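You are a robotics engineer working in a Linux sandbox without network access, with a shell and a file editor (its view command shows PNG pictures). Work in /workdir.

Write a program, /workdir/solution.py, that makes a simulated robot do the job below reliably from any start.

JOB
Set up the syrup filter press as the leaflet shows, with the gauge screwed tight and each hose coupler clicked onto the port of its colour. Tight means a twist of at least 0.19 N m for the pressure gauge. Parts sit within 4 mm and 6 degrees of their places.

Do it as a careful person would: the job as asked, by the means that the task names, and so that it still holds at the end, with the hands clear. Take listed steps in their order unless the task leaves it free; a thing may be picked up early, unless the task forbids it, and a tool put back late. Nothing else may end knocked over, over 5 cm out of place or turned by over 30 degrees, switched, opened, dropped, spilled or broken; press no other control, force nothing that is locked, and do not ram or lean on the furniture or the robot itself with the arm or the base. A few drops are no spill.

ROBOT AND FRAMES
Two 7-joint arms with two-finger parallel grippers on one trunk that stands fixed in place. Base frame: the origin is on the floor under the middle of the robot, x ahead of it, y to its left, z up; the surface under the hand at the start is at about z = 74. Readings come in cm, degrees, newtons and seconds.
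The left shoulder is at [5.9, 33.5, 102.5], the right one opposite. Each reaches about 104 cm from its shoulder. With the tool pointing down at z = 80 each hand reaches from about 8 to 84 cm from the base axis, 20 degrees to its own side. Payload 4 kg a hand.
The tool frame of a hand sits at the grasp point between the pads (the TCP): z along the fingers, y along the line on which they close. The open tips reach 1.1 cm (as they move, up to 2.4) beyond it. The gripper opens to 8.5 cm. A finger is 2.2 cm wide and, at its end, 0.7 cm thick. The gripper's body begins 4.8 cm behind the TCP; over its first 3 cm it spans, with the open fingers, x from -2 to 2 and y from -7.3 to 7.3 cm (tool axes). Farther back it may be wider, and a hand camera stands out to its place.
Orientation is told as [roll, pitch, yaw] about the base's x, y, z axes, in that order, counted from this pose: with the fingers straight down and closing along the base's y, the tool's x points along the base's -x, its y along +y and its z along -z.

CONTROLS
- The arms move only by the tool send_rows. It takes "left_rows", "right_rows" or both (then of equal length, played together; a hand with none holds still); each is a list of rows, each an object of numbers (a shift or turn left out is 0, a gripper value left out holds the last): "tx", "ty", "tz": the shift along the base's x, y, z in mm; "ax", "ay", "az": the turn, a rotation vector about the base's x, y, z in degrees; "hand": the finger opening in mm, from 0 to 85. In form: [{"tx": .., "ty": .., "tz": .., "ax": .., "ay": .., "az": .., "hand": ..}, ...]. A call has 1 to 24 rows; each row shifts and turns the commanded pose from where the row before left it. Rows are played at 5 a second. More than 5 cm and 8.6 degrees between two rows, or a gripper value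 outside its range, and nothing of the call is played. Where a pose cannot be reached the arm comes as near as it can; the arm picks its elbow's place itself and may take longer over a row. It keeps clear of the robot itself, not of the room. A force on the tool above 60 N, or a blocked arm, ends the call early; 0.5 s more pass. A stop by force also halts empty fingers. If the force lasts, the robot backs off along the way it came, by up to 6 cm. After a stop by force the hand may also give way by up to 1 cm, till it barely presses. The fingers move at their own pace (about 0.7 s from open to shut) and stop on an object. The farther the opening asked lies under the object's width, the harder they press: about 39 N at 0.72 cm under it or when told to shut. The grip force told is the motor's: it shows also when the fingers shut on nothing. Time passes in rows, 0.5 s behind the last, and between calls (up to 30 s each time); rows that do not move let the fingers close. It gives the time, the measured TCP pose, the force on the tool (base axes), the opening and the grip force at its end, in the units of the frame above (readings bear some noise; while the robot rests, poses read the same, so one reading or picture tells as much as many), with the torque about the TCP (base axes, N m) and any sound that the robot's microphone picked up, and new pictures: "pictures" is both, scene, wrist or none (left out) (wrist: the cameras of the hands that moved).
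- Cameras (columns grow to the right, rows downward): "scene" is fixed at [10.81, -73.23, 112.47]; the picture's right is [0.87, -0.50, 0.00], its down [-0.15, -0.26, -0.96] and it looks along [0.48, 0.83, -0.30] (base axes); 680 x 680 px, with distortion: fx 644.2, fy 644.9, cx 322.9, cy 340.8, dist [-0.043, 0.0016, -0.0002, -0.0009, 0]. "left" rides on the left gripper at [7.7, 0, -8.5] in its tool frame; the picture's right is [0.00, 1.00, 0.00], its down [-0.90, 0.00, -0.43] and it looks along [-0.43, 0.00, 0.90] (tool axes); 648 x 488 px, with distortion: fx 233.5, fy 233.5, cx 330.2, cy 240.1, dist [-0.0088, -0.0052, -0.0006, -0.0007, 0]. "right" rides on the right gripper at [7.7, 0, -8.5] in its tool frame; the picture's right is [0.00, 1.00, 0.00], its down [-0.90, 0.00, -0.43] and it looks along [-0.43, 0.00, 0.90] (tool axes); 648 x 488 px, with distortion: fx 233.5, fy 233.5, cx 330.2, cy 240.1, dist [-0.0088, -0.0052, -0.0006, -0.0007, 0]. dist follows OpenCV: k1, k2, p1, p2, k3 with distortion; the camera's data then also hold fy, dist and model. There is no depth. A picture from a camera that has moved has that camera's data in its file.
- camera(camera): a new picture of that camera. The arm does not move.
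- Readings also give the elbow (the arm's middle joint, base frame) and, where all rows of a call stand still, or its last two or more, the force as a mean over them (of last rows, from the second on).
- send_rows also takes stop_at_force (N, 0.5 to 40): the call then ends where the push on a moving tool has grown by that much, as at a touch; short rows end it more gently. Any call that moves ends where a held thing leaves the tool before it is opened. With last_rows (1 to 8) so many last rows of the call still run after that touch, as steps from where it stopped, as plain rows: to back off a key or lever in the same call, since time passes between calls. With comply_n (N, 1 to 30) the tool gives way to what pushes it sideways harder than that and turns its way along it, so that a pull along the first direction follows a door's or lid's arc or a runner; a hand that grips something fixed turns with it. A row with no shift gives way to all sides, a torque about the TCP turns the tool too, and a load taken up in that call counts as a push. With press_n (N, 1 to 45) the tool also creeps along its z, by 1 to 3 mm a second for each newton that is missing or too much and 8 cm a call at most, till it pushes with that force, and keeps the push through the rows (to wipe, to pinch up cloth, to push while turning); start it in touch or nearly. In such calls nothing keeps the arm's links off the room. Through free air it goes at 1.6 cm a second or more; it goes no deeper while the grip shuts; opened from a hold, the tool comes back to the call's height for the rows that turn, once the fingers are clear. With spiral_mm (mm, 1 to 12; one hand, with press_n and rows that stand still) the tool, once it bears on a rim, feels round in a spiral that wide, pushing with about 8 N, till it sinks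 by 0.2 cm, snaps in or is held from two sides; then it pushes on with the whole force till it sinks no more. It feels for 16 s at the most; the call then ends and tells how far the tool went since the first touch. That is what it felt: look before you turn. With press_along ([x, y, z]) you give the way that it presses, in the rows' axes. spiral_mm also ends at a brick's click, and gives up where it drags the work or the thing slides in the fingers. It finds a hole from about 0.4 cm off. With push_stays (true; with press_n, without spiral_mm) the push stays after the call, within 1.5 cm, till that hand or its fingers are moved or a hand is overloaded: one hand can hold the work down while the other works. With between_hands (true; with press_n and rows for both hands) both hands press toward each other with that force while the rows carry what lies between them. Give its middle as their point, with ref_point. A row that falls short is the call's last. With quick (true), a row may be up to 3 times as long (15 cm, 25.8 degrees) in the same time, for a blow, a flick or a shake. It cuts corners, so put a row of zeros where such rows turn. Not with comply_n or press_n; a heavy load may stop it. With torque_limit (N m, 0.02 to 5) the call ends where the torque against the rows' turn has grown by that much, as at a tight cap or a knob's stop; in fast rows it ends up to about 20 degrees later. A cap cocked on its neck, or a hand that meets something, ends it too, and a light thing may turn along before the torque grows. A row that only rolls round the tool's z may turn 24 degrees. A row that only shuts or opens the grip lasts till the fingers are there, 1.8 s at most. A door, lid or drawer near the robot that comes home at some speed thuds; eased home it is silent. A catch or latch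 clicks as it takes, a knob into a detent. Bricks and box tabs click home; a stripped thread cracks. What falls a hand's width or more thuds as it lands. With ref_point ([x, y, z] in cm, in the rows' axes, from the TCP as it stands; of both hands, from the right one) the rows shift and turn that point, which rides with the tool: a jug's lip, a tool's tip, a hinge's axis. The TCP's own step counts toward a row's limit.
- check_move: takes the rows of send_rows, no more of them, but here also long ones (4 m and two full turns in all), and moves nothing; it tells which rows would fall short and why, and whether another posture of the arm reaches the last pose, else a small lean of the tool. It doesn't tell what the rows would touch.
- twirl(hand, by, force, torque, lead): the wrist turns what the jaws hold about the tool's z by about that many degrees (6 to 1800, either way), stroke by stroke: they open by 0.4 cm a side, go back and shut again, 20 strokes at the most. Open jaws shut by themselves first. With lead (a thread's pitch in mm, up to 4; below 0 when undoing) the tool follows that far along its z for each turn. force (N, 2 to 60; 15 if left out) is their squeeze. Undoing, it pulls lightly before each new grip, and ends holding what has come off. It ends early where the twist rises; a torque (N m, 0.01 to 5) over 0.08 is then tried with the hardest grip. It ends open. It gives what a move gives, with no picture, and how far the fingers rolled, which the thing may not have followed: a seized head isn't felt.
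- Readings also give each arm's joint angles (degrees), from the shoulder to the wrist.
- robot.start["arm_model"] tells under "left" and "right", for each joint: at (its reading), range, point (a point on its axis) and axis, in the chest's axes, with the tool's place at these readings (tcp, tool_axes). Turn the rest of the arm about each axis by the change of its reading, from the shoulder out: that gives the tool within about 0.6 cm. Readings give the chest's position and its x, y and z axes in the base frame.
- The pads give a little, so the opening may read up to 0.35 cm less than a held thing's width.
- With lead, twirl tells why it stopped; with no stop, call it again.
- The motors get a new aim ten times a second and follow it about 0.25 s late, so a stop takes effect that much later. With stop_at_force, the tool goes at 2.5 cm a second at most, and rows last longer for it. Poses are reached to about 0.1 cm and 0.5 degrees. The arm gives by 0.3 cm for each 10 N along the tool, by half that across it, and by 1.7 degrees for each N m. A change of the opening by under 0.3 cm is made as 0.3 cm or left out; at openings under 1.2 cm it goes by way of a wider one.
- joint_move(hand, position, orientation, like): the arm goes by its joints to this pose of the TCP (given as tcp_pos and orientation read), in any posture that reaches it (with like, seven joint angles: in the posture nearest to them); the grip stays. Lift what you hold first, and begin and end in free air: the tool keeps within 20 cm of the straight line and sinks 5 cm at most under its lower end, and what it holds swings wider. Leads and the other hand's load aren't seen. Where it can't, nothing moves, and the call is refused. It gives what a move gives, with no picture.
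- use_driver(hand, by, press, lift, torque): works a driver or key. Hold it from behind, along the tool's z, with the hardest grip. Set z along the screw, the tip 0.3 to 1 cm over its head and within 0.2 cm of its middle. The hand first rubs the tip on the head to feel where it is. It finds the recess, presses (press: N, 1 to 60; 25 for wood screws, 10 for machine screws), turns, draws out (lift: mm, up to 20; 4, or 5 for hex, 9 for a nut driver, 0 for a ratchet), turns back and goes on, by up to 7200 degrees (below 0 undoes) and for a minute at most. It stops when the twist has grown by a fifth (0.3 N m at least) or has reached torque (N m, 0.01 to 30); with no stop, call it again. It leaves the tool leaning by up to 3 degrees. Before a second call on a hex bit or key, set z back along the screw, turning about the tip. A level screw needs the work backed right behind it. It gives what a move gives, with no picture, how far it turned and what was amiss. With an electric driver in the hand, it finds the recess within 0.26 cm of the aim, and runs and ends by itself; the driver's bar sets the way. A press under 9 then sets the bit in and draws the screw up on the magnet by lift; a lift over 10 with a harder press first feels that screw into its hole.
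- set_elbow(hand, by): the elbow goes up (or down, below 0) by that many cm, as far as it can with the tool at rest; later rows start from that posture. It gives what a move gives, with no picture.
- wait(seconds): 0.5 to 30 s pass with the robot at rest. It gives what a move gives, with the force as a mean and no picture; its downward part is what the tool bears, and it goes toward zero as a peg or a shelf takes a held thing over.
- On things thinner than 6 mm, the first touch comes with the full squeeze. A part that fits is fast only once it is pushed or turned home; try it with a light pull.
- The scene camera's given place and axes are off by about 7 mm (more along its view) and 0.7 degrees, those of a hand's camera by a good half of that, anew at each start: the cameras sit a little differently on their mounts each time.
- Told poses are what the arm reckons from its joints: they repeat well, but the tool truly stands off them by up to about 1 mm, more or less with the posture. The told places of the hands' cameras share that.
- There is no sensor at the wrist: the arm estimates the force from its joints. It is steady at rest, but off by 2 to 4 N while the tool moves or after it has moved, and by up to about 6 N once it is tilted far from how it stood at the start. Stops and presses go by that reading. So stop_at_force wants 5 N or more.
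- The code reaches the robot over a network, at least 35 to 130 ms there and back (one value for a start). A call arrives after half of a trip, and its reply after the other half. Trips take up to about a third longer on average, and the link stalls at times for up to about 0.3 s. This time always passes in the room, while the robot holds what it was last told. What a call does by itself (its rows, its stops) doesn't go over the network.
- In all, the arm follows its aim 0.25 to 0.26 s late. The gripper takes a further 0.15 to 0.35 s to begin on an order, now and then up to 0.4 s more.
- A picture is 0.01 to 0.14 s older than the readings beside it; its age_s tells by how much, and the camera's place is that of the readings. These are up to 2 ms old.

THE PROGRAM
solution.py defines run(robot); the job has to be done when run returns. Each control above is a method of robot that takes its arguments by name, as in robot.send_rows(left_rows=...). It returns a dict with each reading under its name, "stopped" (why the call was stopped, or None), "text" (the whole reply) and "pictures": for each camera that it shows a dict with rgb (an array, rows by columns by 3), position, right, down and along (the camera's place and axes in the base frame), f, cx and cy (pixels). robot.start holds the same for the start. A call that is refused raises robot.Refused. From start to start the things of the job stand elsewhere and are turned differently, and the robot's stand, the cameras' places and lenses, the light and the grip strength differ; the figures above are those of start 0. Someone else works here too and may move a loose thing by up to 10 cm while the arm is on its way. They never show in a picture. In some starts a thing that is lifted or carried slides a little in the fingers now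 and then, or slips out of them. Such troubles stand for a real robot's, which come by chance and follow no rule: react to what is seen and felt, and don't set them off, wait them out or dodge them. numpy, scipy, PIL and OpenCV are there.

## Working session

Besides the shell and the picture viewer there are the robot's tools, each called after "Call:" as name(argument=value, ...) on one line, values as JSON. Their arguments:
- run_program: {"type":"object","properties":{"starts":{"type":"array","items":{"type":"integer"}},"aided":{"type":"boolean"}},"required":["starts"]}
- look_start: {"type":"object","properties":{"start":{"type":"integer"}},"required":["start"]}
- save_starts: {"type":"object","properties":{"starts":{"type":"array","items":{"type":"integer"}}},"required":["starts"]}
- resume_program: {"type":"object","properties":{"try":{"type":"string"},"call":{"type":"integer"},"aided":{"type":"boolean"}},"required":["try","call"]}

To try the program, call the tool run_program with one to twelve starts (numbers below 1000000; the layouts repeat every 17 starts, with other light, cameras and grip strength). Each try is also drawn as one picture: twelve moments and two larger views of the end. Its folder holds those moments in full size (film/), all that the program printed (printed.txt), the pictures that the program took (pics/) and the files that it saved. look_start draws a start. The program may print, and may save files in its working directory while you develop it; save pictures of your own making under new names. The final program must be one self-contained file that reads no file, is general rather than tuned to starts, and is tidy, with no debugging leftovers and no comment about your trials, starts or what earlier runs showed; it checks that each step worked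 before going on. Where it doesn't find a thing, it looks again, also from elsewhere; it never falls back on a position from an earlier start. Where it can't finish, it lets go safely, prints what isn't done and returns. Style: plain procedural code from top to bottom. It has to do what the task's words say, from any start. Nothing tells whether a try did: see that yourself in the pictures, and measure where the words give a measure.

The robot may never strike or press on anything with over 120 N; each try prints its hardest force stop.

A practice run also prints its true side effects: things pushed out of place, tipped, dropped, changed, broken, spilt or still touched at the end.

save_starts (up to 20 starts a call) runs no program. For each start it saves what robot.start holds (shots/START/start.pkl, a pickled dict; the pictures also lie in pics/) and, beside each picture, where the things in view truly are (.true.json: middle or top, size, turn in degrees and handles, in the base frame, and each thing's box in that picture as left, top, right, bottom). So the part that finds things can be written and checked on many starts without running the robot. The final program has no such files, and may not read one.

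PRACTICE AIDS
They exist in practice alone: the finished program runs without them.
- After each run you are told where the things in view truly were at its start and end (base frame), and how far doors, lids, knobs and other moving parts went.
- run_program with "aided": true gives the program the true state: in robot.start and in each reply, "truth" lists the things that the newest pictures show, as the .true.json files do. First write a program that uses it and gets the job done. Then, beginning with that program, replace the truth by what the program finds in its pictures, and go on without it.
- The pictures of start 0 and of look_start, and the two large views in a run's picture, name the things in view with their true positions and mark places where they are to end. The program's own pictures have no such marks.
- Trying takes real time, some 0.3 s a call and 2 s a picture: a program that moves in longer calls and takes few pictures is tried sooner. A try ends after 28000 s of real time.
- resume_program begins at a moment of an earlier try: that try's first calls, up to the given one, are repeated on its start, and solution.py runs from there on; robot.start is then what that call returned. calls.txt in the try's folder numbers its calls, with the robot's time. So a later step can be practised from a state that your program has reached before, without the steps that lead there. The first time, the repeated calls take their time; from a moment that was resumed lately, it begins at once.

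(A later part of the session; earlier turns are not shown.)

```bash
cd /workdir && cat src/a_base.py src/e_steps.py
```

```text
"""Sets up the syrup filter press: plates, wedge, hose couplers, pressure gauge.

Things are found by fitting their outlines to the pictures of the hand cameras.
Grips and ways are chosen by testing reach and clearance against those shapes.
Lengths are in cm, angles in degrees; a pose is a 4 x 4 matrix in the base frame.
"""
from functools import lru_cache
from heapq import heapify, heappop, heappush
from itertools import islice, product
from types import SimpleNamespace as Record

import cv2
import numpy as np
from numpy.linalg import inv, norm
from scipy import ndimage
from scipy.spatial import ConvexHull
from scipy.spatial.transform import Rotation

S = Record()  # all that is known during one run; filled in by begin()

HANDS = ("left", "right")
SIDE = {"left": 1, "right": -1}
OTHER = {"left": "right", "right": "left"}
UP = np.array([0.0, 0.0, 1.0])
FINGERS_DOWN = np.diag([-1.0, 1.0, -1.0, 1.0])
TABLE_HEIGHT = 74.0


# ---------------------------------------------------------------- poses

def frame(at=(0, 0, 0), yaw=0.0, pitch=0.0, roll=0.0):
    pose = np.eye(4)
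    pose[:3, :3] = Rotation.from_euler("xyz", [roll, pitch, yaw], degrees=True).as_matrix()
    pose[:3, 3] = at
    return pose


def apply(pose, points):
    return np.asarray(points, float) @ pose[:3, :3].T + pose[:3, 3]


def shifted(pose, by):
    pose = pose.copy()
    pose[..., :3, 3] += by
    return pose


def turned(pose, vector, pivot):
    turn = np.eye(4)
    turn[:3, :3] = Rotation.from_rotvec(vector, degrees=True).as_matrix()
    turn[:3, 3] = pivot - turn[:3, :3] @ pivot
    return turn @ pose


def backed(tool, by):
    return shifted(tool, -by * tool[..., :3, 2])


def difference(start, end):
    """The shift and the rotation vector that lead from one pose to another."""
    turn = Rotation.from_matrix(end[:3, :3] @ start[:3, :3].T).as_rotvec(degrees=True)
    return end[:3, 3] - start[:3, 3], turn


def heading(vector):
    return np.degrees(np.arctan2(vector[1], vector[0]))


def lean(pose):
    return np.degrees(np.arccos(np.clip(pose[2, 2], -1, 1)))


def wrap(angle):
    return (angle + 180) % 360 - 180


def unit(vectors):
    return vectors / (norm(vectors, axis=-1, keepdims=True) + 1e-9)


def span(reach, step):
    count = int(round(reach / step))
    return np.arange(-count, count + 1) * step


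# ---------------------------------------------------------------- shapes
# The stand's x runs from its head block to its tail wall; a plate's x goes through
# its thickness. Each origin lies in the middle of the underside, with z up.

STACK = ("frame", "waffle", "frame", "waffle", "frame", "waffle", "frame", "end plate", "wedge")
THICK = {"frame": 2.0, "waffle": 1.2, "end plate": 1.6, "wedge": 2.4}
TALL = {"frame": 11.6, "waffle": 13.0, "end plate": 13.0, "wedge": 14.4}
COLOUR = {"frame": "blue", "waffle": "white", "end plate": "dark", "wedge": "yellow",
          "red coupler": "red", "green coupler": "green", "gauge": "white"}
COUPLERS = ("red coupler", "green coupler")
FITTINGS = (*COUPLERS, "gauge")
RACKS = {"frame rack": ("end plate", "frame", "frame", "frame", "frame"),
         "waffle rack": ("waffle", "waffle", "waffle", "wedge")}
TAB_WIDTH, EAR_LOW, EAR_TOP, SLOT_FLOOR = 3.0, 8.1, 9.4, 0.8
HEAD_FACE, TAIL_FACE, RAIL_TOP = -5.73, 10.25, 10.1
PLATE_SEAT = RAIL_TOP - EAR_LOW
PORT_X, PORT_Y, PORT_SEAT, PORT_TOP = -10.35, 5.2, 11.4, 12.6
PIPE_SEAT, PIPE_TOP = 26.2, 27.0
COUPLER_RADIUS, COUPLER_LENGTH, BARB_WIDTH = 1.14, 4.6, 1.15
GAUGE_WIDTH, DIAL = 4.15, 3.09
SIDEWAYS = 77.5  # a plate's lean when it stands on an ear and a corner
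LEAFLET_ON_PLINTH = frame((0, 0, 8.55), pitch=29.8)
UNSEEN, SMOOTH, SHARP = range(3)  # which edges of a solid show: none, its silhouette, or all


def box(x, y, z, drawn=SHARP):
    """A solid: middle, half sizes, whether it is round, which of its edges show."""
    limits = np.array([v if np.ndim(v) else (-v, v) for v in (x, y, z)], float)
    return np.r_[limits.mean(1), abs(limits[:, 1] - limits[:, 0]) / 2, 0, drawn]


def drum(x, y, radius, z, drawn=SHARP):
    return np.array([x, y, np.mean(z), radius, radius, (z[1] - z[0]) / 2, 1, drawn])


def ring(x, y, z, radius):
    angles = np.radians(np.arange(0, 360, 45))
    return [(x + radius * np.cos(a), y + radius * np.sin(a), z) for a in angles]


def slots(rack):
    return [np.array([5.0 * i - 2.5 * (len(RACKS[rack]) - 1), 0, SLOT_FLOOR])
            for i in range(len(RACKS[rack]))]


def holder_solids(rack):
    half = 2.5 * len(RACKS[rack]) + 0.4
    cuts = [slot[0] + side * (THICK[kind] / 2 + 0.15)
            for slot, kind in zip(slots(rack), RACKS[rack]) for side in (-1, 1)]
    walls = np.reshape([-half, *cuts, half], (-1, 2))
    return [box(half, 6, (0, SLOT_FLOOR))] + [box(wall, 6, (SLOT_FLOOR, 5)) for wall in walls]


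@lru_cache(None)
def solids(kind):
    if kind in THICK:
        half = THICK[kind] / 2
        rows = [box(half, 7.2, (EAR_LOW, EAR_TOP)), box(half, TAB_WIDTH / 2, (EAR_TOP, TALL[kind]))]
        if kind == "frame":
            rows += [box(half, 5.45, z) for z in ((0.3, 1.3), (6.9, EAR_LOW))]
            rows += [box(half, (4.2 * side, 5.45 * side), (1.3, 6.9)) for side in (-1, 1)]
        elif kind == "wedge":
            rows += [box(half, 5.45, (4.5, EAR_LOW)), box(half, 5.45, (3.0, 4.5), UNSEEN)]
        else:
            rows += [box(half, 5.45, (0.3, EAR_LOW))]
        rows += [box(0.5, 5.0, (0, 3.0 if kind == "wedge" else 0.3), UNSEEN)]
    elif kind in COUPLERS:
        rows = [drum(0, 0, 1.14, (0, 2.38), SMOOTH), drum(0, 0, 0.8, (2.38, 2.78), SMOOTH),
                drum(0, 0, 0.55, (2.78, 4.6))]
    elif kind == "gauge":
        rows = [drum(0, 0, 1.1, (0, 1.35), SMOOTH), drum(0, 0, 2.1, (1.35, 3.03)),
                drum(0, 0, 1.95, (2.9, DIAL))]
    elif kind == "stand":
        rows = [box(12.85, 8, (0, 1.4)), box((-12.22, -5.83), 6.9, (1.4, 11.2)),
                box((10.3, 12.1), 6.9, (1.4, 10.8)), drum(PORT_X, 0, 0.71, (11.2, PIPE_SEAT)),
                drum(PORT_X, 0, 0.45, (PIPE_SEAT, PIPE_TOP))]
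        for side in (-1, 1):
            rows += [box((-5.83, 10.3), (5.66 * side, 6.52 * side), (8.9, RAIL_TOP)),
                     drum(PORT_X, PORT_Y * side, 1.49, (11.2, PORT_SEAT)),
                     drum(PORT_X, PORT_Y * side, 0.52, (PORT_SEAT, PORT_TOP))]
    elif kind in RACKS:
        rows = holder_solids(kind)
        for slot, plate in zip(slots(kind), RACKS[kind]):
            rows += list(solids(plate) + np.r_[slot, np.zeros(5)])
    elif kind == "pad rim":
        rows = [box((1.08, 1.1), 0.26, (-2.73, 0.7))]
    elif kind == "leaflet":
        rows = [box((0, 0.1), 21, (0, 30.0))]
    elif kind == "plinth":
        rows = [box((-0.7, 19.7), 24.9, (0, 8.0)), box((8, 19), 21, (8.0, 20), UNSEEN)]
    else:
        rows = holder_solids(kind.replace("holder", "rack"))
    return np.array(rows)


@lru_cache(None)
def marks(kind):
    """Points on a thing's surface, by the colour they should show."""
    if kind in THICK:
        half = THICK[kind] / 2
        points = [(0, y, EAR_TOP) for y in (-6.5, -4.5, -2.5, 2.5, 4.5, 6.5)] + [(0, 0, TALL[kind])]
        points += [(x, y, z) for x in (-half, half)
                   for y, z in ((0, 10.5), (-6, 8.8), (6, 8.8), (-4.9, 6), (4.9, 6))]
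        found = {COLOUR[kind]: points}
    elif kind in COUPLERS:
        found = {COLOUR[kind]: [p for z in (0.4, 1.2, 2.0) for p in ring(0, 0, z, 1.14)]}
    elif kind == "gauge":
        found = {"white": ring(0, 0, DIAL, 0.6) + ring(0, 0, DIAL, 1.4)}
    elif kind == "stand":
        found = {"red": ring(PORT_X, -PORT_Y, PORT_SEAT, 1.0),
                 "green": ring(PORT_X, PORT_Y, PORT_SEAT, 1.0)}
    elif kind == "leaflet":
        found = {"white": [(0, y, z) for y in (-20, -10, 0, 10, 20) for z in (1, 8, 15, 22, 29)]}
    else:
        found = {}
        for slot, plate in zip(slots(kind), RACKS[kind]) if kind in RACKS else ():
            found.setdefault(COLOUR[plate], []).extend(marks(plate)[COLOUR[plate]][:7] + slot)
    return {colour: np.array(points, float) for colour, points in found.items()}


def tip_reach(opening):
    """How far the finger tips stand beyond the TCP."""
    return np.sqrt(5.7 ** 2 - (opening / 2 - 0.6) ** 2) - 3.3


def finger_solids(opening):
    gap, tip = opening / 2, tip_reach(opening)
    halves = [(1.1, (gap, gap + 0.72), (tip - 3.75, tip)), (0.8, (gap + 0.72, gap + 1.45), (tip - 4.4, tip - 0.6))]
    return np.array([box(x, side * np.array(y), z) for x, y, z in halves for side in (-1, 1)])


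def link_solids(opening):
    """The bars that carry the fingers, each as a chain of small blocks."""
    gap, tip = opening / 2, tip_reach(opening)
    swing = np.arcsin((0.6 - gap) / 5.7) + 0.58
    knuckle = (3.06 + 3.17 * np.cos(swing), 3.17 * np.sin(swing) - 8.35)
    inner, outer = (gap + 0.75, tip - 4.45), (gap + 2.55, tip - 5.1)
    bars = [(1.85, inner, (1.32, -7.75), 7), (1.35, outer, knuckle, 7), (1.35, knuckle, (3.06, -8.35), 4),
            (0.8, inner, outer, 3)]
    return np.array([box(x, (side * y - 0.55, side * y + 0.55), (z - 0.55, z + 0.55))
                     for x, one, two, count in bars for y, z in np.linspace(one, two, count) for side in (-1, 1)])


def palm_solids():
    """The gripper's body with the camera and its bracket."""
    return np.array([box(2.0, 3.7, (-10, -7.6)), box(2.0, 2.0, (-7.6, -5.0)), drum(0, 0, 3.8, (-22, -10)),
                     box((-5.4, -3), 1.75, (-12, -8.2)), box((3.5, 7.5), 4.7, (-16.4, -14)),
                     box((3.7, 7), 0.6, (-12.5, -10)), box((6.5, 9.8), 1.3, (-11.4, -8.2))])


def thing(kind, pose):
    """slot and source are where it first and last rested, seen whether its pose is confirmed, done whether it is installed."""
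    return Record(kind=kind, pose=pose, solids=solids(kind), slot=pose, source=pose,
                  seen=False, done=False, fell=False, threaded=False, misses=0)


def gather(things):
    """All solids of some things, each with its own axes and middle in the base frame."""
    rows = np.vstack([t.solids for t in things])
    return Record(axes=np.array([t.pose[:3, :3] for t in things for _ in t.solids]),
                  middle=np.vstack([apply(t.pose, t.solids[:, :3]) for t in things]),
                  half=rows[:, 3:6], round=rows[:, 6] > 0)


def distance(world, points, within=8.0):
    """From each point to the nearest solid (below zero inside), told up to a limit."""
    nearest = np.full(len(points), float(within))
    extent = np.einsum("mij,mj->mi", abs(world.axes), world.half) + within
    close = ((world.middle + extent > points.min(0)) & (world.middle - extent < points.max(0))).all(1)
    for axes, middle, half, is_round in zip(world.axes[close], world.middle[close], world.half[close],
                                            world.round[close]):
        offset = points - middle
        near = np.flatnonzero(np.einsum("ij,ij->i", offset, offset) < (norm(half) + within) ** 2)
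        if len(near):
            local = axes.T @ offset[near].T
            if is_round:
                out = np.array([np.hypot(local[0], local[1]) - half[0], abs(local[2]) - half[2]])
            else:
                out = abs(local) - half[:, None]
            gap = np.sqrt((np.maximum(out, 0) ** 2).sum(0)) + np.minimum(out.max(0), 0)
            nearest[near] = np.minimum(nearest[near], gap)
    return nearest


def first_hit(world, eye, points):
    """Where the ray from the eye through each point first meets a solid; 1 is at the point."""
    scale = world.axes / np.maximum(world.half - 0.03, 0.01)[:, None, :]
    start = np.einsum("mi,mij->jm", eye - world.middle, scale)[..., None]
    ray = scale.transpose(2, 0, 1) @ (points - eye).T + 1e-9
    one, two = (-1 - start) / ray, (1 - start) / ray
    enter, leave = np.minimum(one, two), np.maximum(one, two)
    if world.round.any():
        s, r = start[:2, world.round], ray[:2, world.round]
        a, b = (r * r).sum(0), (r * s).sum(0)
        root = np.sqrt(np.maximum(b * b - a * ((s * s).sum(0) - 1), 0))
        enter[:2, world.round], leave[:2, world.round] = (-b - root) / a, (-b + root) / a
    enter, leave = enter.max(0), leave.min(0)
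    return np.where((enter < leave) & (leave > 0), enter, np.inf).min(0)


def hidden(world, eye, points):
    return first_hit(world, eye, points) < 1


def others(*left_out):
    return [t for t in S.things if not any(t is one for one in left_out)]


# ---------------------------------------------------------------- looking round

LOOKOUTS = (44, 24, 0), (54, 17, 0), (40, 36, 25), (34, 20, 0)  # how far ahead and aside, and how far turned out
LIKELY = 0.2


def begin(robot):
    vars(S).clear()
    S.robot, S.reply, S.things, S.stack, S.table = robot, robot.start, [], [], TABLE_HEIGHT
    chest = frame(robot.start["chest position"])
    chest[:3, :3] = np.transpose(robot.start["chest axes"])
    S.shoulder = {hand: apply(chest, (6.0, 33.3 * SIDE[hand], 0)) for hand in HANDS}
    S.aim = {hand: tool_pose(hand) for hand in HANDS}
    S.mount = {hand: np.eye(4) for hand in HANDS}  # DEV
    S.stand, S.parking, S.fitted, S.events = None, {}, [], set()


def travel_to_any(hand, tools, costs, opening=None):
    """Goes to the cheapest of some tool poses that is free and can be reached."""
    swing = norm(posture(hand, tools).joints - posture(hand, S.aim[hand]).joints, axis=1)
    costs = costs + effort(hand, tools[:, None]) + swing / 600
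    order = [n for n in np.argsort(costs) if np.isfinite(costs[n])]
    world = surroundings()
    free = (n for n in order if clearance(hand, tools[n:n + 1], 8.5, world)[0] > 2.5)
    return any(travel(hand, tools[n], opening) for n in islice(free, 3))


@lru_cache(None)
def attitudes():
    """Tool poses at the origin in many orientations, and the tilt of each."""
    choices = [(0, 0)] + list(product((15, 30, 45, 60), range(0, 360, 30)))
    tools = [frame(yaw=toward, pitch=tilt) @ frame(yaw=turn - toward) @ FINGERS_DOWN
             for tilt, toward in choices for turn in range(0, 360, 30)]
    return np.array(tools), np.repeat([tilt for tilt, _ in choices], 12)


def park(hand, clear_of=None):
    """Takes a hand up and out to its own side, away from the stand and from a place."""
    middle = S.stand.pose[1, 3]
    wide = clear_of is not None and SIDE[hand] * (clear_of[1] - middle) > 14
    if hand in S.parking and norm(S.aim[hand][:3, 3] - S.parking[hand].place) < 1 and S.parking[hand].wide >= wide:
        return True
    tools, tilts = attitudes()
    places = [(32, middle + SIDE[hand] * aside, S.table + 36) for aside in range(76 if wide else 44, 20, -8)]
    costs = np.concatenate([tilts / 60 + 0.4 * n for n in range(len(places))])
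    if not travel_to_any(hand, np.vstack([shifted(tools, place) for place in places]), costs):
        return False
    S.parking[hand] = Record(place=S.aim[hand][:3, 3], wide=wide)
    return True


def view_of(hand, target, reach, turn=None, taken=()):
    """A picture of a place from about some distance, or None.

    turn is the yaw wished for the hand; the picture is to differ from those already taken.
    """
    tools, tilts = attitudes()
    tools = shifted(tools, target - tools[:, :3, :3] @ (3 - 0.1 * reach, 0, reach))
    world, eyes = surroundings(), tools[:, :3] @ (7.7, 0, -8.5, 1)
    costs = tilts / 80 + [2.0 * (first_hit(world, eye, target[None])[0] < 0.8) for eye in eyes]
    if turn is not None:
        costs += abs(wrap(heading(tools[:, :3, 1].T) - 90 - turn)) / 60
    for view in taken:
        costs += ramp(norm(eyes - view.told[:3, 3], axis=1), 16, 4)
    park(OTHER[hand], target)
    return look(hand) if travel_to_any(hand, tools, costs, 8.5) else None


def look_at(target, reach, views):
    """Adds a picture of a place to some views, by the hand on its side if it can; tells whether it did."""
    for hand in sorted(HANDS, key=lambda hand: norm(S.shoulder[hand] - target) + 0.3 * norm(S.aim[hand][:3, 3] - target)):
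        view = view_of(hand, target, reach, taken=views[-3:])
        if view:
            views.append(view)
            return True
    return False


def fit_leaflet(views):
    """Fits the leaflet together with the plinth that it stands on."""
    pair, shifts = [t for t in S.things if t.kind in ("leaflet", "plinth")], level_shifts(2.5, 0.25)
    best = shifts[sum(evidence(item, views, shifts, 1.0) for item in pair).argmax()]
    for item in pair:
        item.pose = shifted(item.pose, best)
    refine(pair, views, (0.4, 0.4, 0, 0, 0, 1.5), (3, 2, 1.5))


def find_press(views):
    """Finds the stand and the two racks and calibrates the cameras by them; tells whether all three fit."""
    S.things, S.mount = [], {hand: np.eye(4) for hand in HANDS}
    for kind in ("stand", *RACKS):
        S.things += filter(None, [detect(kind, views)])
    if len(S.things) < 3:
        return False
    refine(S.things, views, (0.7, 0.7, 0, 0, 0, 3), (14, 10, 8, 5, 3, 2, 1.5), calibrate=HANDS)
    report('first', S.things, views)  # DEV
    return all(edge_share(item, views)[0] > 0.45 for item in S.things)


def survey():
    """Looks from high up, from place after place, till the things of the job are found; tells whether they are."""
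    views = [make_view(hand, S.reply) for hand in HANDS]
    middle = np.mean([S.aim[hand][1, 3] for hand in HANDS]) + 7
    for ahead, aside, yaw in LOOKOUTS:
        for hand in HANDS:
            place = ahead, middle + aside * SIDE[hand], S.table + HIGH
            rise_high(hand)
            swing_to(hand, frame(place, 180 + yaw * SIDE[hand], 26) @ FINGERS_DOWN)
        views = views[-4:] + [look(hand) for hand in HANDS]
        if find_press(views):
            break
    else:
        return False
    S.stand, *racks = S.things
    leaflet = detect("leaflet", views)
    S.things += [leaflet, thing("plinth", leaflet.pose @ inv(LEAFLET_ON_PLINTH))]
    for hand, rack in zip(HANDS[::-1], sorted(racks, key=lambda rack: rack.pose[1, 3])):
        views += filter(None, [view_of(hand, rack.pose[:3, 3] + 16 * UP, 9, -90 * SIDE[hand])])
    refine([S.stand, *racks], views, (0.7, 0.7, 0, 0, 0, 3), (8, 5, 3, 2, 1.5, 1.5), calibrate=HANDS)
    fit_leaflet(views)
    report('second', S.things, views)  # DEV
    S.things = others(*racks)
    for rack in racks:
        S.things.append(thing(rack.kind.replace("rack", "holder"), rack.pose))
        S.things += [thing(kind, rack.pose @ frame(slot)) for kind, slot in zip(RACKS[rack.kind], slots(rack.kind))]
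    for item in S.things:
        item.seen = True
    for kind in FITTINGS:
        part = detect(kind, views)
        report('glimpse', [part] if part else [], views)  # DEV
        if part and part.score > LIKELY:
            S.things.append(part)
    corners = np.vstack([apply(t.pose, skin(t.solids, 30)) for t in S.things])
    S.ground = cv2.convexHull(corners[:, :2].astype(np.float32))
    return True


def with_riders(base):
    """A thing and the parts that rest on it."""
    solid = gather([base])
    raised = [t for t in S.things if t.kind in COLOUR and apply(t.pose, 2 * UP)[2] > S.table + 2.4]
    return [base] + [t for t in raised if room_for(solid, t.pose[None], skin(t.solids, 0.7))[0] < 0.5]


def follow_if_moved(base, views):
    """Tells whether the stand or a holder is as known; if not, searches for it together with what rests on it."""
    def share():
        votes, counts = zip(*[edge_votes(item, views) for item in group])
        return np.sum(votes) / sum(counts) if sum(counts) > 120 else np.nan

    def place(poses):
        for item, pose in zip(group, poses):
            item.pose = pose

    group = with_riders(base)
    known = best = np.array([item.pose for item in group])
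    as_known = share()
    base.seen |= as_known > 0.3
    if not as_known < 0.15:
        return True
    for reach, step, blur in ((11, 0.5, 2.0), (1.6, 0.2, 1.0), (0.3, 0.1, 0.5)):
        shifts, fits = level_shifts(reach, step), []
        for yaw in span(3 * reach, 4 * step):
            poses = turned(best, yaw * UP, best[0, :3, 3])
            place(poses)
            scores = sum(evidence(item, views, shifts, blur) for item in group)
            fits.append((scores.max(), shifted(poses, shifts[scores.argmax()])))
        best = max(fits, key=lambda fit: fit[0])[1]
    place(best)
    print('MOVED', base.kind, round(as_known, 2), round(share(), 2), *difference(known[0], best[0]))  # DEV
    base.seen = share() > 0.33
    if not base.seen:
        place(known)
    return base.seen and norm(difference(known[0], best[0])[0]) < 0.5


def all_in_place(views):
    """Whether the stand and the holders are where they were, as far as some views show them."""
    return all([follow_if_moved(base, views) for base in S.things if base.kind.endswith(("stand", "holder"))])


def overviews(near):
    """Places to look at: one where a thing was last, then others all round the stand."""
    places = [S.stand.pose[:3, 3] + (ahead, aside, 0) for ahead, aside in product((-12, 8), (0, -20, 20, -42, 42))]
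    return [np.r_[place[:2], S.table + 8] for place in sorted([near, *places], key=lambda place: norm(place - near))]


def find_on_table(part, views):
    """A coupler or the upright gauge on the table, confirmed from close by, or None."""
    guess = detect(part.kind, views)
    report('found', [guess] if guess else [], views)  # DEV
    if guess and guess.score > LIKELY and look_at(apply(guess.pose, 2 * UP), 10, views):
        guess = detect(part.kind, views[-2:])
        if guess and guess.score > LIKELY and track(guess, views[-1]):
            return guess
    return None


def find_fallen(part, views, least, refuted):
    """A part in any pose, confirmed from two sides with at least some share of its edges, or None.

    Places that a close look does not confirm are added to the refuted ones.
    """
    large, guess = part.kind in THICK, locate(part, views, refuted)
    for _ in range(2):
        report('guess', [guess], views)  # DEV
        if guess.score < LIKELY:
            break
        place, close = guess.place, []
        S.things.append(guess)
        for _ in range(2):
            look_at(place, 18 if large else 10, close)
        S.things, guess.source = others(guess), part.source
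        guess = locate(guess, views[-2:] + close if large or len(close) < 2 else close)
        report('located', [guess], close)  # DEV
        clear = close and is_seen(guess, close) and guess.score > (LIKELY if part.kind in COUPLERS else least)
        if clear and norm(guess.place - place) < (3 if large else 1.5):
            return guess
        refuted.append(place)
        if not clear:
            break
    return None


def find(part):
    """Looks for a loose part and the stand afresh, from place after place; tells whether they are found."""
    S.things, views, refuted, part.seen = others(part), [], [], False
    as_laid_out = part.kind in COUPLERS or (part.kind == "gauge" and not part.fell and lean(part.pose) < 10)
    for place in overviews(part.pose[:3, 3]):
        if not look_at(place, 22, views):
            continue
        all_in_place(views[-3:])
        found = not part.seen and as_laid_out and find_on_table(part, views[-3:])
        if not (found or part.seen) and len(views) > 2:
            found = find_fallen(part, views[-4:], 0.56 - 0.02 * len(views), refuted)
        if found:
            part.pose, part.seen = found.pose, True
            S.things.append(part)
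        if part.seen and S.stand.seen:
            return True
    return False
```

```bash
cd /workdir && cat src/f_steps.py
```

```text
# ---------------------------------------------------------------- close looks

def is_seen(part, views):
    """Whether close views show a part as its pose says."""
    if part.kind in COUPLERS:
        return (edge_share(part, views)[0] > 0.25 and colour_share(part, views)[0] > 0.6
                and spill(part, views)[0] < (0.15 if part.pose[2, 3] < S.table + 5 else 1))
    return edge_share(part, views)[0] > (0.47 if part.kind == "gauge" else 0.38)


def track(part, view):
    """Fits a resting part to a close view; tells whether it is about where it was expected.

    A view from low down tells little about how far off the part is, so that stays as it was known.
    """
    pivot = part.pose[:3, 3]
    poses = [turned(part.pose, yaw * UP, pivot) for yaw in span(12 if part.kind in COUPLERS else 3, 3)]
    best_pose(part, [view], poses, level_shifts(0.7, 0.1), 1.0, evidence if part.kind == "gauge" else likeness)
    refine([part], [view], (0.3, 0.3, 0, 0, 0, 3), (3, 2, 1.5))
    part.seen = is_seen(part, [view])
    report('track', [part], [view])  # DEV
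    ray = unit(pivot - view.told[:3, 3])
    ahead = unit(ray * (1, 1, 0))
    part.pose = shifted(part.pose, ahead * (ahead @ (pivot - part.pose[:3, 3])) * ramp(-ray[2], 0.8, 0.35))
    return part.seen


def track_stand(view):
    """Fits the stand to a view, and takes along what is on it; tells whether it is known where it is."""
    all_in_place([view])
    before, (_, *riders) = S.stand.pose, with_riders(S.stand)
    refine([S.stand], [view], (0.15, 0.15, 0, 0, 0, 0.7), (5, 3, 2, 1.5))
    for part in riders:
        part.pose = S.stand.pose @ inv(before) @ part.pose
    report('stand', [S.stand], [view])  # DEV
    return S.stand.seen


def track_held(hand, part, view):
    """Finds how a part sits between the pads: as it was taken, unless it has clearly slid by its weight."""
    pads, fits = tool_pose(hand) @ frame((0, 0, 1.2)), []
    was = part.pose  # DEV
    when_lifted = part.source @ inv(part.pose) @ pads
    downs = unit(np.array([when_lifted[2, :3], pads[2, :3]]) * (-1, 0, -1)) @ pads[:3, :3].T
    for slides in (NO_SHIFT, np.vstack([downs * length for length in np.arange(0.3, 1.7, 0.1)])):
        best_pose(part, [view], [part.pose], slides, 1.0, evidence)
        refine([part], [view], (0.1, 0.1, 0.1, 0.7, 1.5, 0.7), (4, 3, 2), pads)
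        fits.append((evidence(part, [view])[0], part.pose))
    part.pose = fits[int(fits[1][0] > 1.1 * max(fits[0][0], 0) + 6)][1]
    print('held scores', fits[0][0].round(1), fits[1][0].round(1))  # DEV
    print('held moved', *[pads[:3, :3].T @ v for v in difference(was, part.pose)])  # DEV
    report('held', [part], [view])  # DEV


# ---------------------------------------------------------------- taking and bringing

PRESS_GIVE = 0.05  # how far a press leaves the commanded pose under the tool at least, for each newton
MOST_SLIDE = 1.6  # how much lower than thought a part may hang in the fingers


def is_loaded(hand):
    return opening_of(hand) > 0.6 and S.reply[hand + "_grip_force"] > 8


def holding(hand):
    return is_loaded(hand) and not S.events & {SLIPPED, BUMPED}


def height_over(hand, tool):
    return tool_pose(hand)[2, 3] - tool[2, 3]


def carry(hand, part, tools, step=0.6, **options):
    """Moves a part as long as it is held; tells whether it got to the last pose."""
    if not holding(hand):
        return False
    held = inv(tool_pose(hand)) @ part.pose
    arrived = move(hand, tools, step, **options)
    part.pose = tool_pose(hand) @ held
    return arrived and holding(hand)


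def rise_to(hand, pose):
    """Takes the open hand up in two goes, since a press leaves the commanded pose uncertain."""
    for _ in range(2):
        move(hand, [pose], 0.6)
        S.aim[hand] = tool_pose(hand)


def let_go(hand, rise=0.0):
    if is_loaded(hand):
        set_fingers(hand, min(opening_of(hand) + OPEN_BY - 0.2, 8.5))
    if rise:
        rise_to(hand, shifted(S.aim[hand], rise * UP))
    move(hand, [backed(S.aim[hand], APPROACH)], 1.0)


def grasp(part, goals, grips=None):
    """Closes a hand on a part by a grip that suits one of the goals; returns the hand, or None."""
    part.seen = False
    for plan in islice(plans(part, goals, grips=grips), 6):
        hand, grip = plan.hand, plan.grip
        print('PLAN', part.kind, describe(plan))  # DEV
        park(OTHER[hand], part.pose[:3, 3])
        if BUMPED in S.events or travel(hand, backed(part.pose @ plan.tool, APPROACH), grip.opening):
            break
    else:
        return None
    view = look(hand)
    if BUMPED in S.events or not all_in_place([view]) or not track(part, view):
        return None
    tool, part.source, part.seen = part.pose @ plan.tool, part.pose, False
    move(hand, [backed(tool, APPROACH - 1), tool], 0.5, stop_at_force=10)
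    if norm(difference(tool, tool_pose(hand))[0]) < 0.3:
        set_fingers(hand, 0)
        if abs(opening_of(hand) - grip.width) < 0.45:
            off_middle = apply(inv(plan.tool), COUPLER_LENGTH / 2 * UP)[1] * (part.kind in COUPLERS)
            part.pose = shifted(part.pose, -off_middle * tool[:3, 1])
            return hand
    if S.reply[hand + "_grip_force"] > 1.5:
        set_fingers(hand, max(grip.opening, opening_of(hand) + 0.5))
    move(hand, [backed(tool, APPROACH)], 1.0)
    return None


def pick_up(part, goals, grips=None):
    """Grasps and lifts a part, by feel if it has fallen and may be caught; returns the hand, or None."""
    hand = grasp(part, goals, grips)
    if hand:
        carry(hand, part, [shifted(S.aim[hand], LIFT * UP)], 1.0, **{"stop_at_force": 15} if part.fell else {})
    return hand if hand and holding(hand) else None


def bring_over(hand, part, make_goals):
    """Carries a part over a goal and lines it up by sight; returns the tool's way in, or None."""
    for attempt in range(5):
        for tools in deliveries(hand, part, make_goals(part)):
            shift, turn = difference(tool_pose(hand), tools[0])
            if attempt and norm(shift) < 0.8 and norm(turn) < 4:
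                return tools
            if travel(hand, tools[0], load=part) or not holding(hand):
                break
        else:
            break
        if not holding(hand):
            break
        view = look(hand)
        track_held(hand, part, view)
        if not track_stand(view):
            break
    return None


def insert(hand, part, make_goals, enter):
    """Brings a held part to a goal and sets it in by a given means, in up to three goes."""
    for _ in range(3):
        tools = bring_over(hand, part, make_goals) if holding(hand) else None
        if tools is None:
            break
        if enter(hand, part, tools):
            return holding(hand)
        carry(hand, part, [shifted(S.aim[hand], -height_over(hand, tools[0]) * UP)])
    return False


def touch_down(hand, part, tools):
    """Lowers a part till it rests; tells whether it does so at about the goal's height."""
    resting = tools[-1] @ inv(tool_pose(hand)) @ part.pose
    carry(hand, part, [tools[0], shifted(tools[-1], -MOST_SLIDE * UP)], 0.25, stop_at_force=6)
    if height_over(hand, tools[-1]) > MOST_SLIDE:
        return False
    part.pose = resting
    return True


def set_down(hand, part, goals):
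    """Lays a held part down at one of some goals; tells whether that worked."""
    if not insert(hand, part, lambda _: goals, touch_down):
        return False
    let_go(hand)
    return True


def empty_hand(hand, part):
    """Puts a part that is still held back, else on a free spot, else on whatever lies below."""
    on_table = [pose for spot in free_spots(part, 3) for pose in resting_poses(part.kind, spot)]
    for poses in ([part.source], on_table):
        S.events.clear()
        if not is_loaded(hand) or set_down(hand, part, [rest_goal(part, pose) for pose in poses]):
            return
    move(hand, [shifted(S.aim[hand], (S.table - S.aim[hand][2, 3]) * UP)], 0.5, stop_at_force=6)
    let_go(hand)


def push_down(hand, force, poses=(), **options):
    """Presses down with a force, standing still or going through some poses, and eases off again."""
    rows = rows_through(S.aim[hand], poses) or 8 * [{}]
    if call("send_rows", **{hand + "_rows": rows}, press_n=force, press_along=[0, 0, -1], **options)["stopped"]:
        S.aim[hand] = tool_pose(hand)
    else:
        aim = [S.aim[hand], *poses][-1]
        reached = shifted(aim, height_over(hand, aim) * UP)
        S.aim[hand] = shifted(reached, -PRESS_GIVE * force * UP)
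        move(hand, [reached])


def lay_over(part):
    """Moves a part to where it can be gripped well, unless it lies so; tells whether it had to."""
    enough, direct = DIRECT + 2 * (part.kind in THICK), cheapest(part, goals_for(part), 20)
    if direct < enough:
        return False
    goals = layovers(part, enough - 0.2)
    grips = None
    if part.kind in THICK:
        grips = [*grips_on(part.kind), *rim_grips(part.kind)]
    elif part.kind in COUPLERS and cheapest(part, goals, 20) > 20:
        grips = [*pinches(part)]
    plan = next(plans(part, goals, grips=grips), None)
    if plan is None or plan.goal.cost > direct + 1.5:
        return False
    hand = pick_up(part, goals, grips)
    if hand:
        set_down(hand, part, goals)
    return True


# ---------------------------------------------------------------- plates

def plate_offsets(plate):
    """How far the next plate is from its place: along the rails, across or up, and in degrees."""
    x, y, z = apply(in_stand(plate), (0, 0, TALL[plate.kind] / 2)) - (0, 0, PLATE_SEAT + TALL[plate.kind] / 2)
    yaw = wrap(2 * heading(in_stand(plate)[:3, 0])) / 2
    return abs(x - stack_place(len(S.stack))), np.hypot(y, z), np.hypot(yaw, lean(plate.pose))


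def is_hanging(plate):
    along, across, angle = plate_offsets(plate)
    return along < TAIL_FACE - HEAD_FACE and across < 1 and angle < 12


def is_home(plate):
    along, across, angle = plate_offsets(plate)
    return np.hypot(along, across) < 0.3 and angle < 4


def track_hanging(plate, view):
    """Fits a plate that has been let go on the rails."""
    ears = frame((0, 0, EAR_LOW))
    settled = shifted(plate.pose, (S.stand.pose[2, 3] + RAIL_TOP - (plate.pose @ ears)[2, 3]) * UP)
    upright = frame((settled @ ears)[:3, 3], heading(settled[:3, 0])) @ inv(ears)
    best_pose(plate, [view], [settled, upright], level_shifts(0.4, 0.1), 1.0)
    refine([plate], [view], (0.3, 0.3, 0.1, 2, 2, 2), (3, 2, 1.5), plate.pose @ ears)
    plate.seen = is_seen(plate, [view])


def lower_plate(hand, plate, tools):
    """Lowers a plate till its ears are just over the rails, then takes it along them."""
    if carry(hand, plate, [tools[0], shifted(tools[1], MOST_SLIDE * UP)], stop_at_force=8):
        carry(hand, plate, tools[1:2], 0.3, stop_at_force=8)
    early = height_over(hand, tools[1])
    if early > MOST_SLIDE:
        return False
    if S.reply["stopped"]:
        slid = (early + 0.35) * UP
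        plate.pose, tools = shifted(plate.pose, -slid), shifted(tools, slid)
    carry(hand, plate, tools[1:], 0.3, stop_at_force=8)
    return True


def slide_home(hand, plate):
    """Takes a plate that hangs on the rails along them to the stack."""
    way = goals_for(plate)[0].way[1:] @ frame(yaw=0 if in_stand(plate)[0, 0] > 0 else 180)
    carry(hand, plate, [shifted(S.aim[hand], 0.25 * UP), *way[1:] @ inv(plate.pose) @ tool_pose(hand)],
          0.3, stop_at_force=8)


def hang_plate(plate):
    """One go at hanging a plate against the stack, and a look at how it hangs."""
    home, hand = goals_for(plate)[:1], None
    if is_home(plate):
        pass
    elif is_hanging(plate) and cheapest(plate, home, 20) < 20:
        hand = grasp(plate, home)
        if hand:
            slide_home(hand, plate)
    elif not lay_over(plate):
        hand = pick_up(plate, goals_for(plate))
        hand = hand if hand and insert(hand, plate, goals_for, lower_plate) else None
    if hand:
        let_go(hand)
        view = look(hand)
        track_stand(view)
        track_hanging(plate, view)
        report('placed', [plate], [view])  # DEV
    plate.done = plate.seen and is_home(plate)


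# ---------------------------------------------------------------- couplers

def click_on(hand, coupler, tools):
    """Sets a coupler over its port; tells whether it sits on the port, clicked or not."""
    if carry(hand, coupler, [tools[0], shifted(tools[-1], -0.9 * UP)], 0.2, stop_at_force=6) or not holding(hand):
        return False
    held = inv(tool_pose(hand)) @ coupler.pose
    if height_over(hand, tools[-1]) > 0.75:
        push_down(hand, 15, spiral_mm=5)
    coupler.pose = tool_pose(hand) @ held
    return CLICKED in S.events or -0.55 < height_over(hand, tools[-1]) < 0.75


def grip_barb(hand, coupler):
    """Shifts the grip from a standing coupler's body to its barb, where the fingers bear on its collar."""
    collar = gather([Record(pose=port_pose(coupler.kind, PORT_SEAT + 0.15), solids=coupler.solids[:2])])
    tools = np.array([shifted(S.aim[hand], rise * UP) for rise in np.arange(1.0, 6, 0.1)])
    clear = room_for(collar, tools, skin(finger_solids(BARB_WIDTH), 0.3)) > 0.1
    set_fingers(hand, 2 * COUPLER_RADIUS + OPEN_BY)
    rise_to(hand, tools[clear.argmax()])
    set_fingers(hand, 0)
    return abs(opening_of(hand) - BARB_WIDTH) < 0.6


def press_home(hand, coupler):
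    """Presses a coupler that sits on its port harder and harder; tells whether it has clicked."""
    seated = S.aim[hand][2, 3]
    for force in (20, 28):
        if CLICKED not in S.events and S.aim[hand][2, 3] > seated - 0.3:
            push_down(hand, force)
    if CLICKED not in S.events and grip_barb(hand, coupler):
        for force in (36, 45, 45):
            if CLICKED not in S.events:
                push_down(hand, force)
    return CLICKED in S.events


def fit_coupler(coupler):
    """One go at clicking a coupler onto its port."""
    hand = None if lay_over(coupler) else pick_up(coupler, goals_for(coupler))
    if hand and insert(hand, coupler, goals_for, click_on):
        coupler.done = press_home(hand, coupler)
        coupler.pose = seat_of(coupler)
        let_go(hand, 1.5)


# ---------------------------------------------------------------- gauge

THREAD_PITCH, TIGHT = 0.15, 0.19


def pipe_turn(tool, angle):
    """A tool pose, turned about the pipe and lowered or raised as the thread leads."""
    return shifted(turned(tool, angle * UP, on_stand(PORT_X, 0, 0)[:3, 3]), THREAD_PITCH * angle / 360 * UP)


def stroke_angles(hand, gauge, tool):
    """The angles, in tightening order, through which the hand is free to turn about the pipe."""
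    ends = []
    for side in (1, -1):
        angles = side * np.arange(6, 85, 6)
        tools = np.array([pipe_turn(tool, angle) for angle in angles])
        free = (strain(hand, tools) < 0.9) & (clearance(hand, tools, GAUGE_WIDTH + OPEN_BY, surroundings(gauge)) > 0.3)
        ends.append(side * max(30, 6 * np.cumprod(free).sum()))
    return np.linspace(*ends, int(np.ceil((ends[0] - ends[1]) / 7.5)) + 1)


def start_thread(hand, gauge, tools):
    """Sets the gauge on the pipe, turns it under a light push, and tells by a pull whether it has caught."""
    angles = stroke_angles(hand, gauge, tools[-1])
    carry(hand, gauge, [pipe_turn(tools[0], angle) for angle in np.linspace(0, angles[0], 12)])
    seated = pipe_turn(tools[-1], angles[0])
    missed = carry(hand, gauge, [shifted(seated, -0.4 * UP)], 0.15, stop_at_force=6)
    held = inv(tool_pose(hand)) @ gauge.pose
    if missed or not holding(hand) or height_over(hand, seated) > 0.8 + MOST_SLIDE:
        return False
    if gauge.misses:
        push_down(hand, 9, spiral_mm=5)
    push_down(hand, 6, [pipe_turn(S.aim[hand], angle - angles[0]) for angle in angles[1:]])
    gauge.pose, turned_in = tool_pose(hand) @ held, S.aim[hand]
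    if carry(hand, gauge, [shifted(turned_in, 0.8 * UP)], 0.08, stop_at_force=7):
        gauge.misses += 1
        return False
    carry(hand, gauge, [turned_in])
    gauge.stroke = [pipe_turn(shifted(turned_in, -0.15 * UP), angle - angles[-1]) for angle in angles]
    return True


def release_twist(hand):
    """Opens the fingers and tells the twist that they bore."""
    twist = S.reply[hand + "_wrist_torque"][2]
    set_fingers(hand, GAUGE_WIDTH + 1.0)
    return twist - S.reply[hand + "_wrist_torque"][2]


def screw_in(hand, stroke):
    """Turns the gauge stroke by stroke till it has twice in a row borne well over the twist that is asked."""
    borne = [0, release_twist(hand)]
    for _ in range(int(2500 / (7.5 * len(stroke))) + 6):
        here = np.argmin([norm(difference(S.aim[hand], tool)[1]) for tool in stroke])
        move(hand, stroke[here::-1])
        take_up_drift(hand)
        set_fingers(hand, 0)
        if abs(opening_of(hand) - GAUGE_WIDTH) > 0.45:
            return False
        if borne[-1] > 1.5 * TIGHT or not move(hand, stroke[1:], torque_limit=0.6):
            move(hand, [pipe_turn(S.aim[hand], -angle) for angle in range(1, 11)])
        borne.append(release_twist(hand))
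        print('twist', round(borne[-1], 2))  # DEV
        if borne[-2] > 1.5 * TIGHT and borne[-1] > 2 * TIGHT:
            return True
    return False


def fit_gauge(gauge):
    """One go at screwing the gauge onto its pipe, or at going on with that."""
    if gauge.threaded and norm(difference(gauge.pose, seat_of(gauge))[0]) < 0.8:
        hand = grasp(gauge, goals_for(gauge))
        if hand:
            gauge.stroke = [pipe_turn(S.aim[hand], angle) for angle in stroke_angles(hand, gauge, S.aim[hand])]
    else:
        hand = None if lay_over(gauge) else pick_up(gauge, goals_for(gauge))
        gauge.threaded = bool(hand) and insert(hand, gauge, goals_for, start_thread)
    if hand and gauge.threaded:
        gauge.done = screw_in(hand, gauge.stroke)
        gauge.pose = seat_of(gauge)
        let_go(hand)


# ---------------------------------------------------------------- the job

GOES = 12


def note_installed(part):
    if part.kind in THICK:
        for earlier, pushed in zip(S.stack, pushed_stack(along_rails(part) - THICK[part.kind] / 2)):
            earlier.pose = pushed.pose
    (S.stack if part.kind in THICK else S.fitted).append(part)


def install(kind):
    """Has goes at one step of the leaflet till it is seen, heard or felt to have worked; tells whether it has."""
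    step = hang_plate if kind in THICK else fit_coupler if kind in COUPLERS else fit_gauge
    part = min([t for t in others(*S.stack) if t.kind == kind], key=lambda t: norm(in_stand(t)[:3, 3]),
               default=thing(kind, S.stand.pose))
    for go in range(GOES):
        if not (part.seen and S.stand.seen or find(part)):
            return False
        if go: print('AGAIN', kind)  # DEV
        S.events.clear()
        step(part)
        part.fell |= SLIPPED in S.events
        for hand in filter(is_loaded, HANDS):
            empty_hand(hand, part)
        if part.done:
            note_installed(part)
            return True
    return False


def run(robot):
    begin(robot)
    to_do = [*STACK, *FITTINGS]
    if survey():
        while to_do and install(to_do[0]):
            del to_do[0]
        for hand in HANDS:
            park(hand)
    print("Not done: " + ", ".join(to_do) if to_do else "The press is set up.")
```

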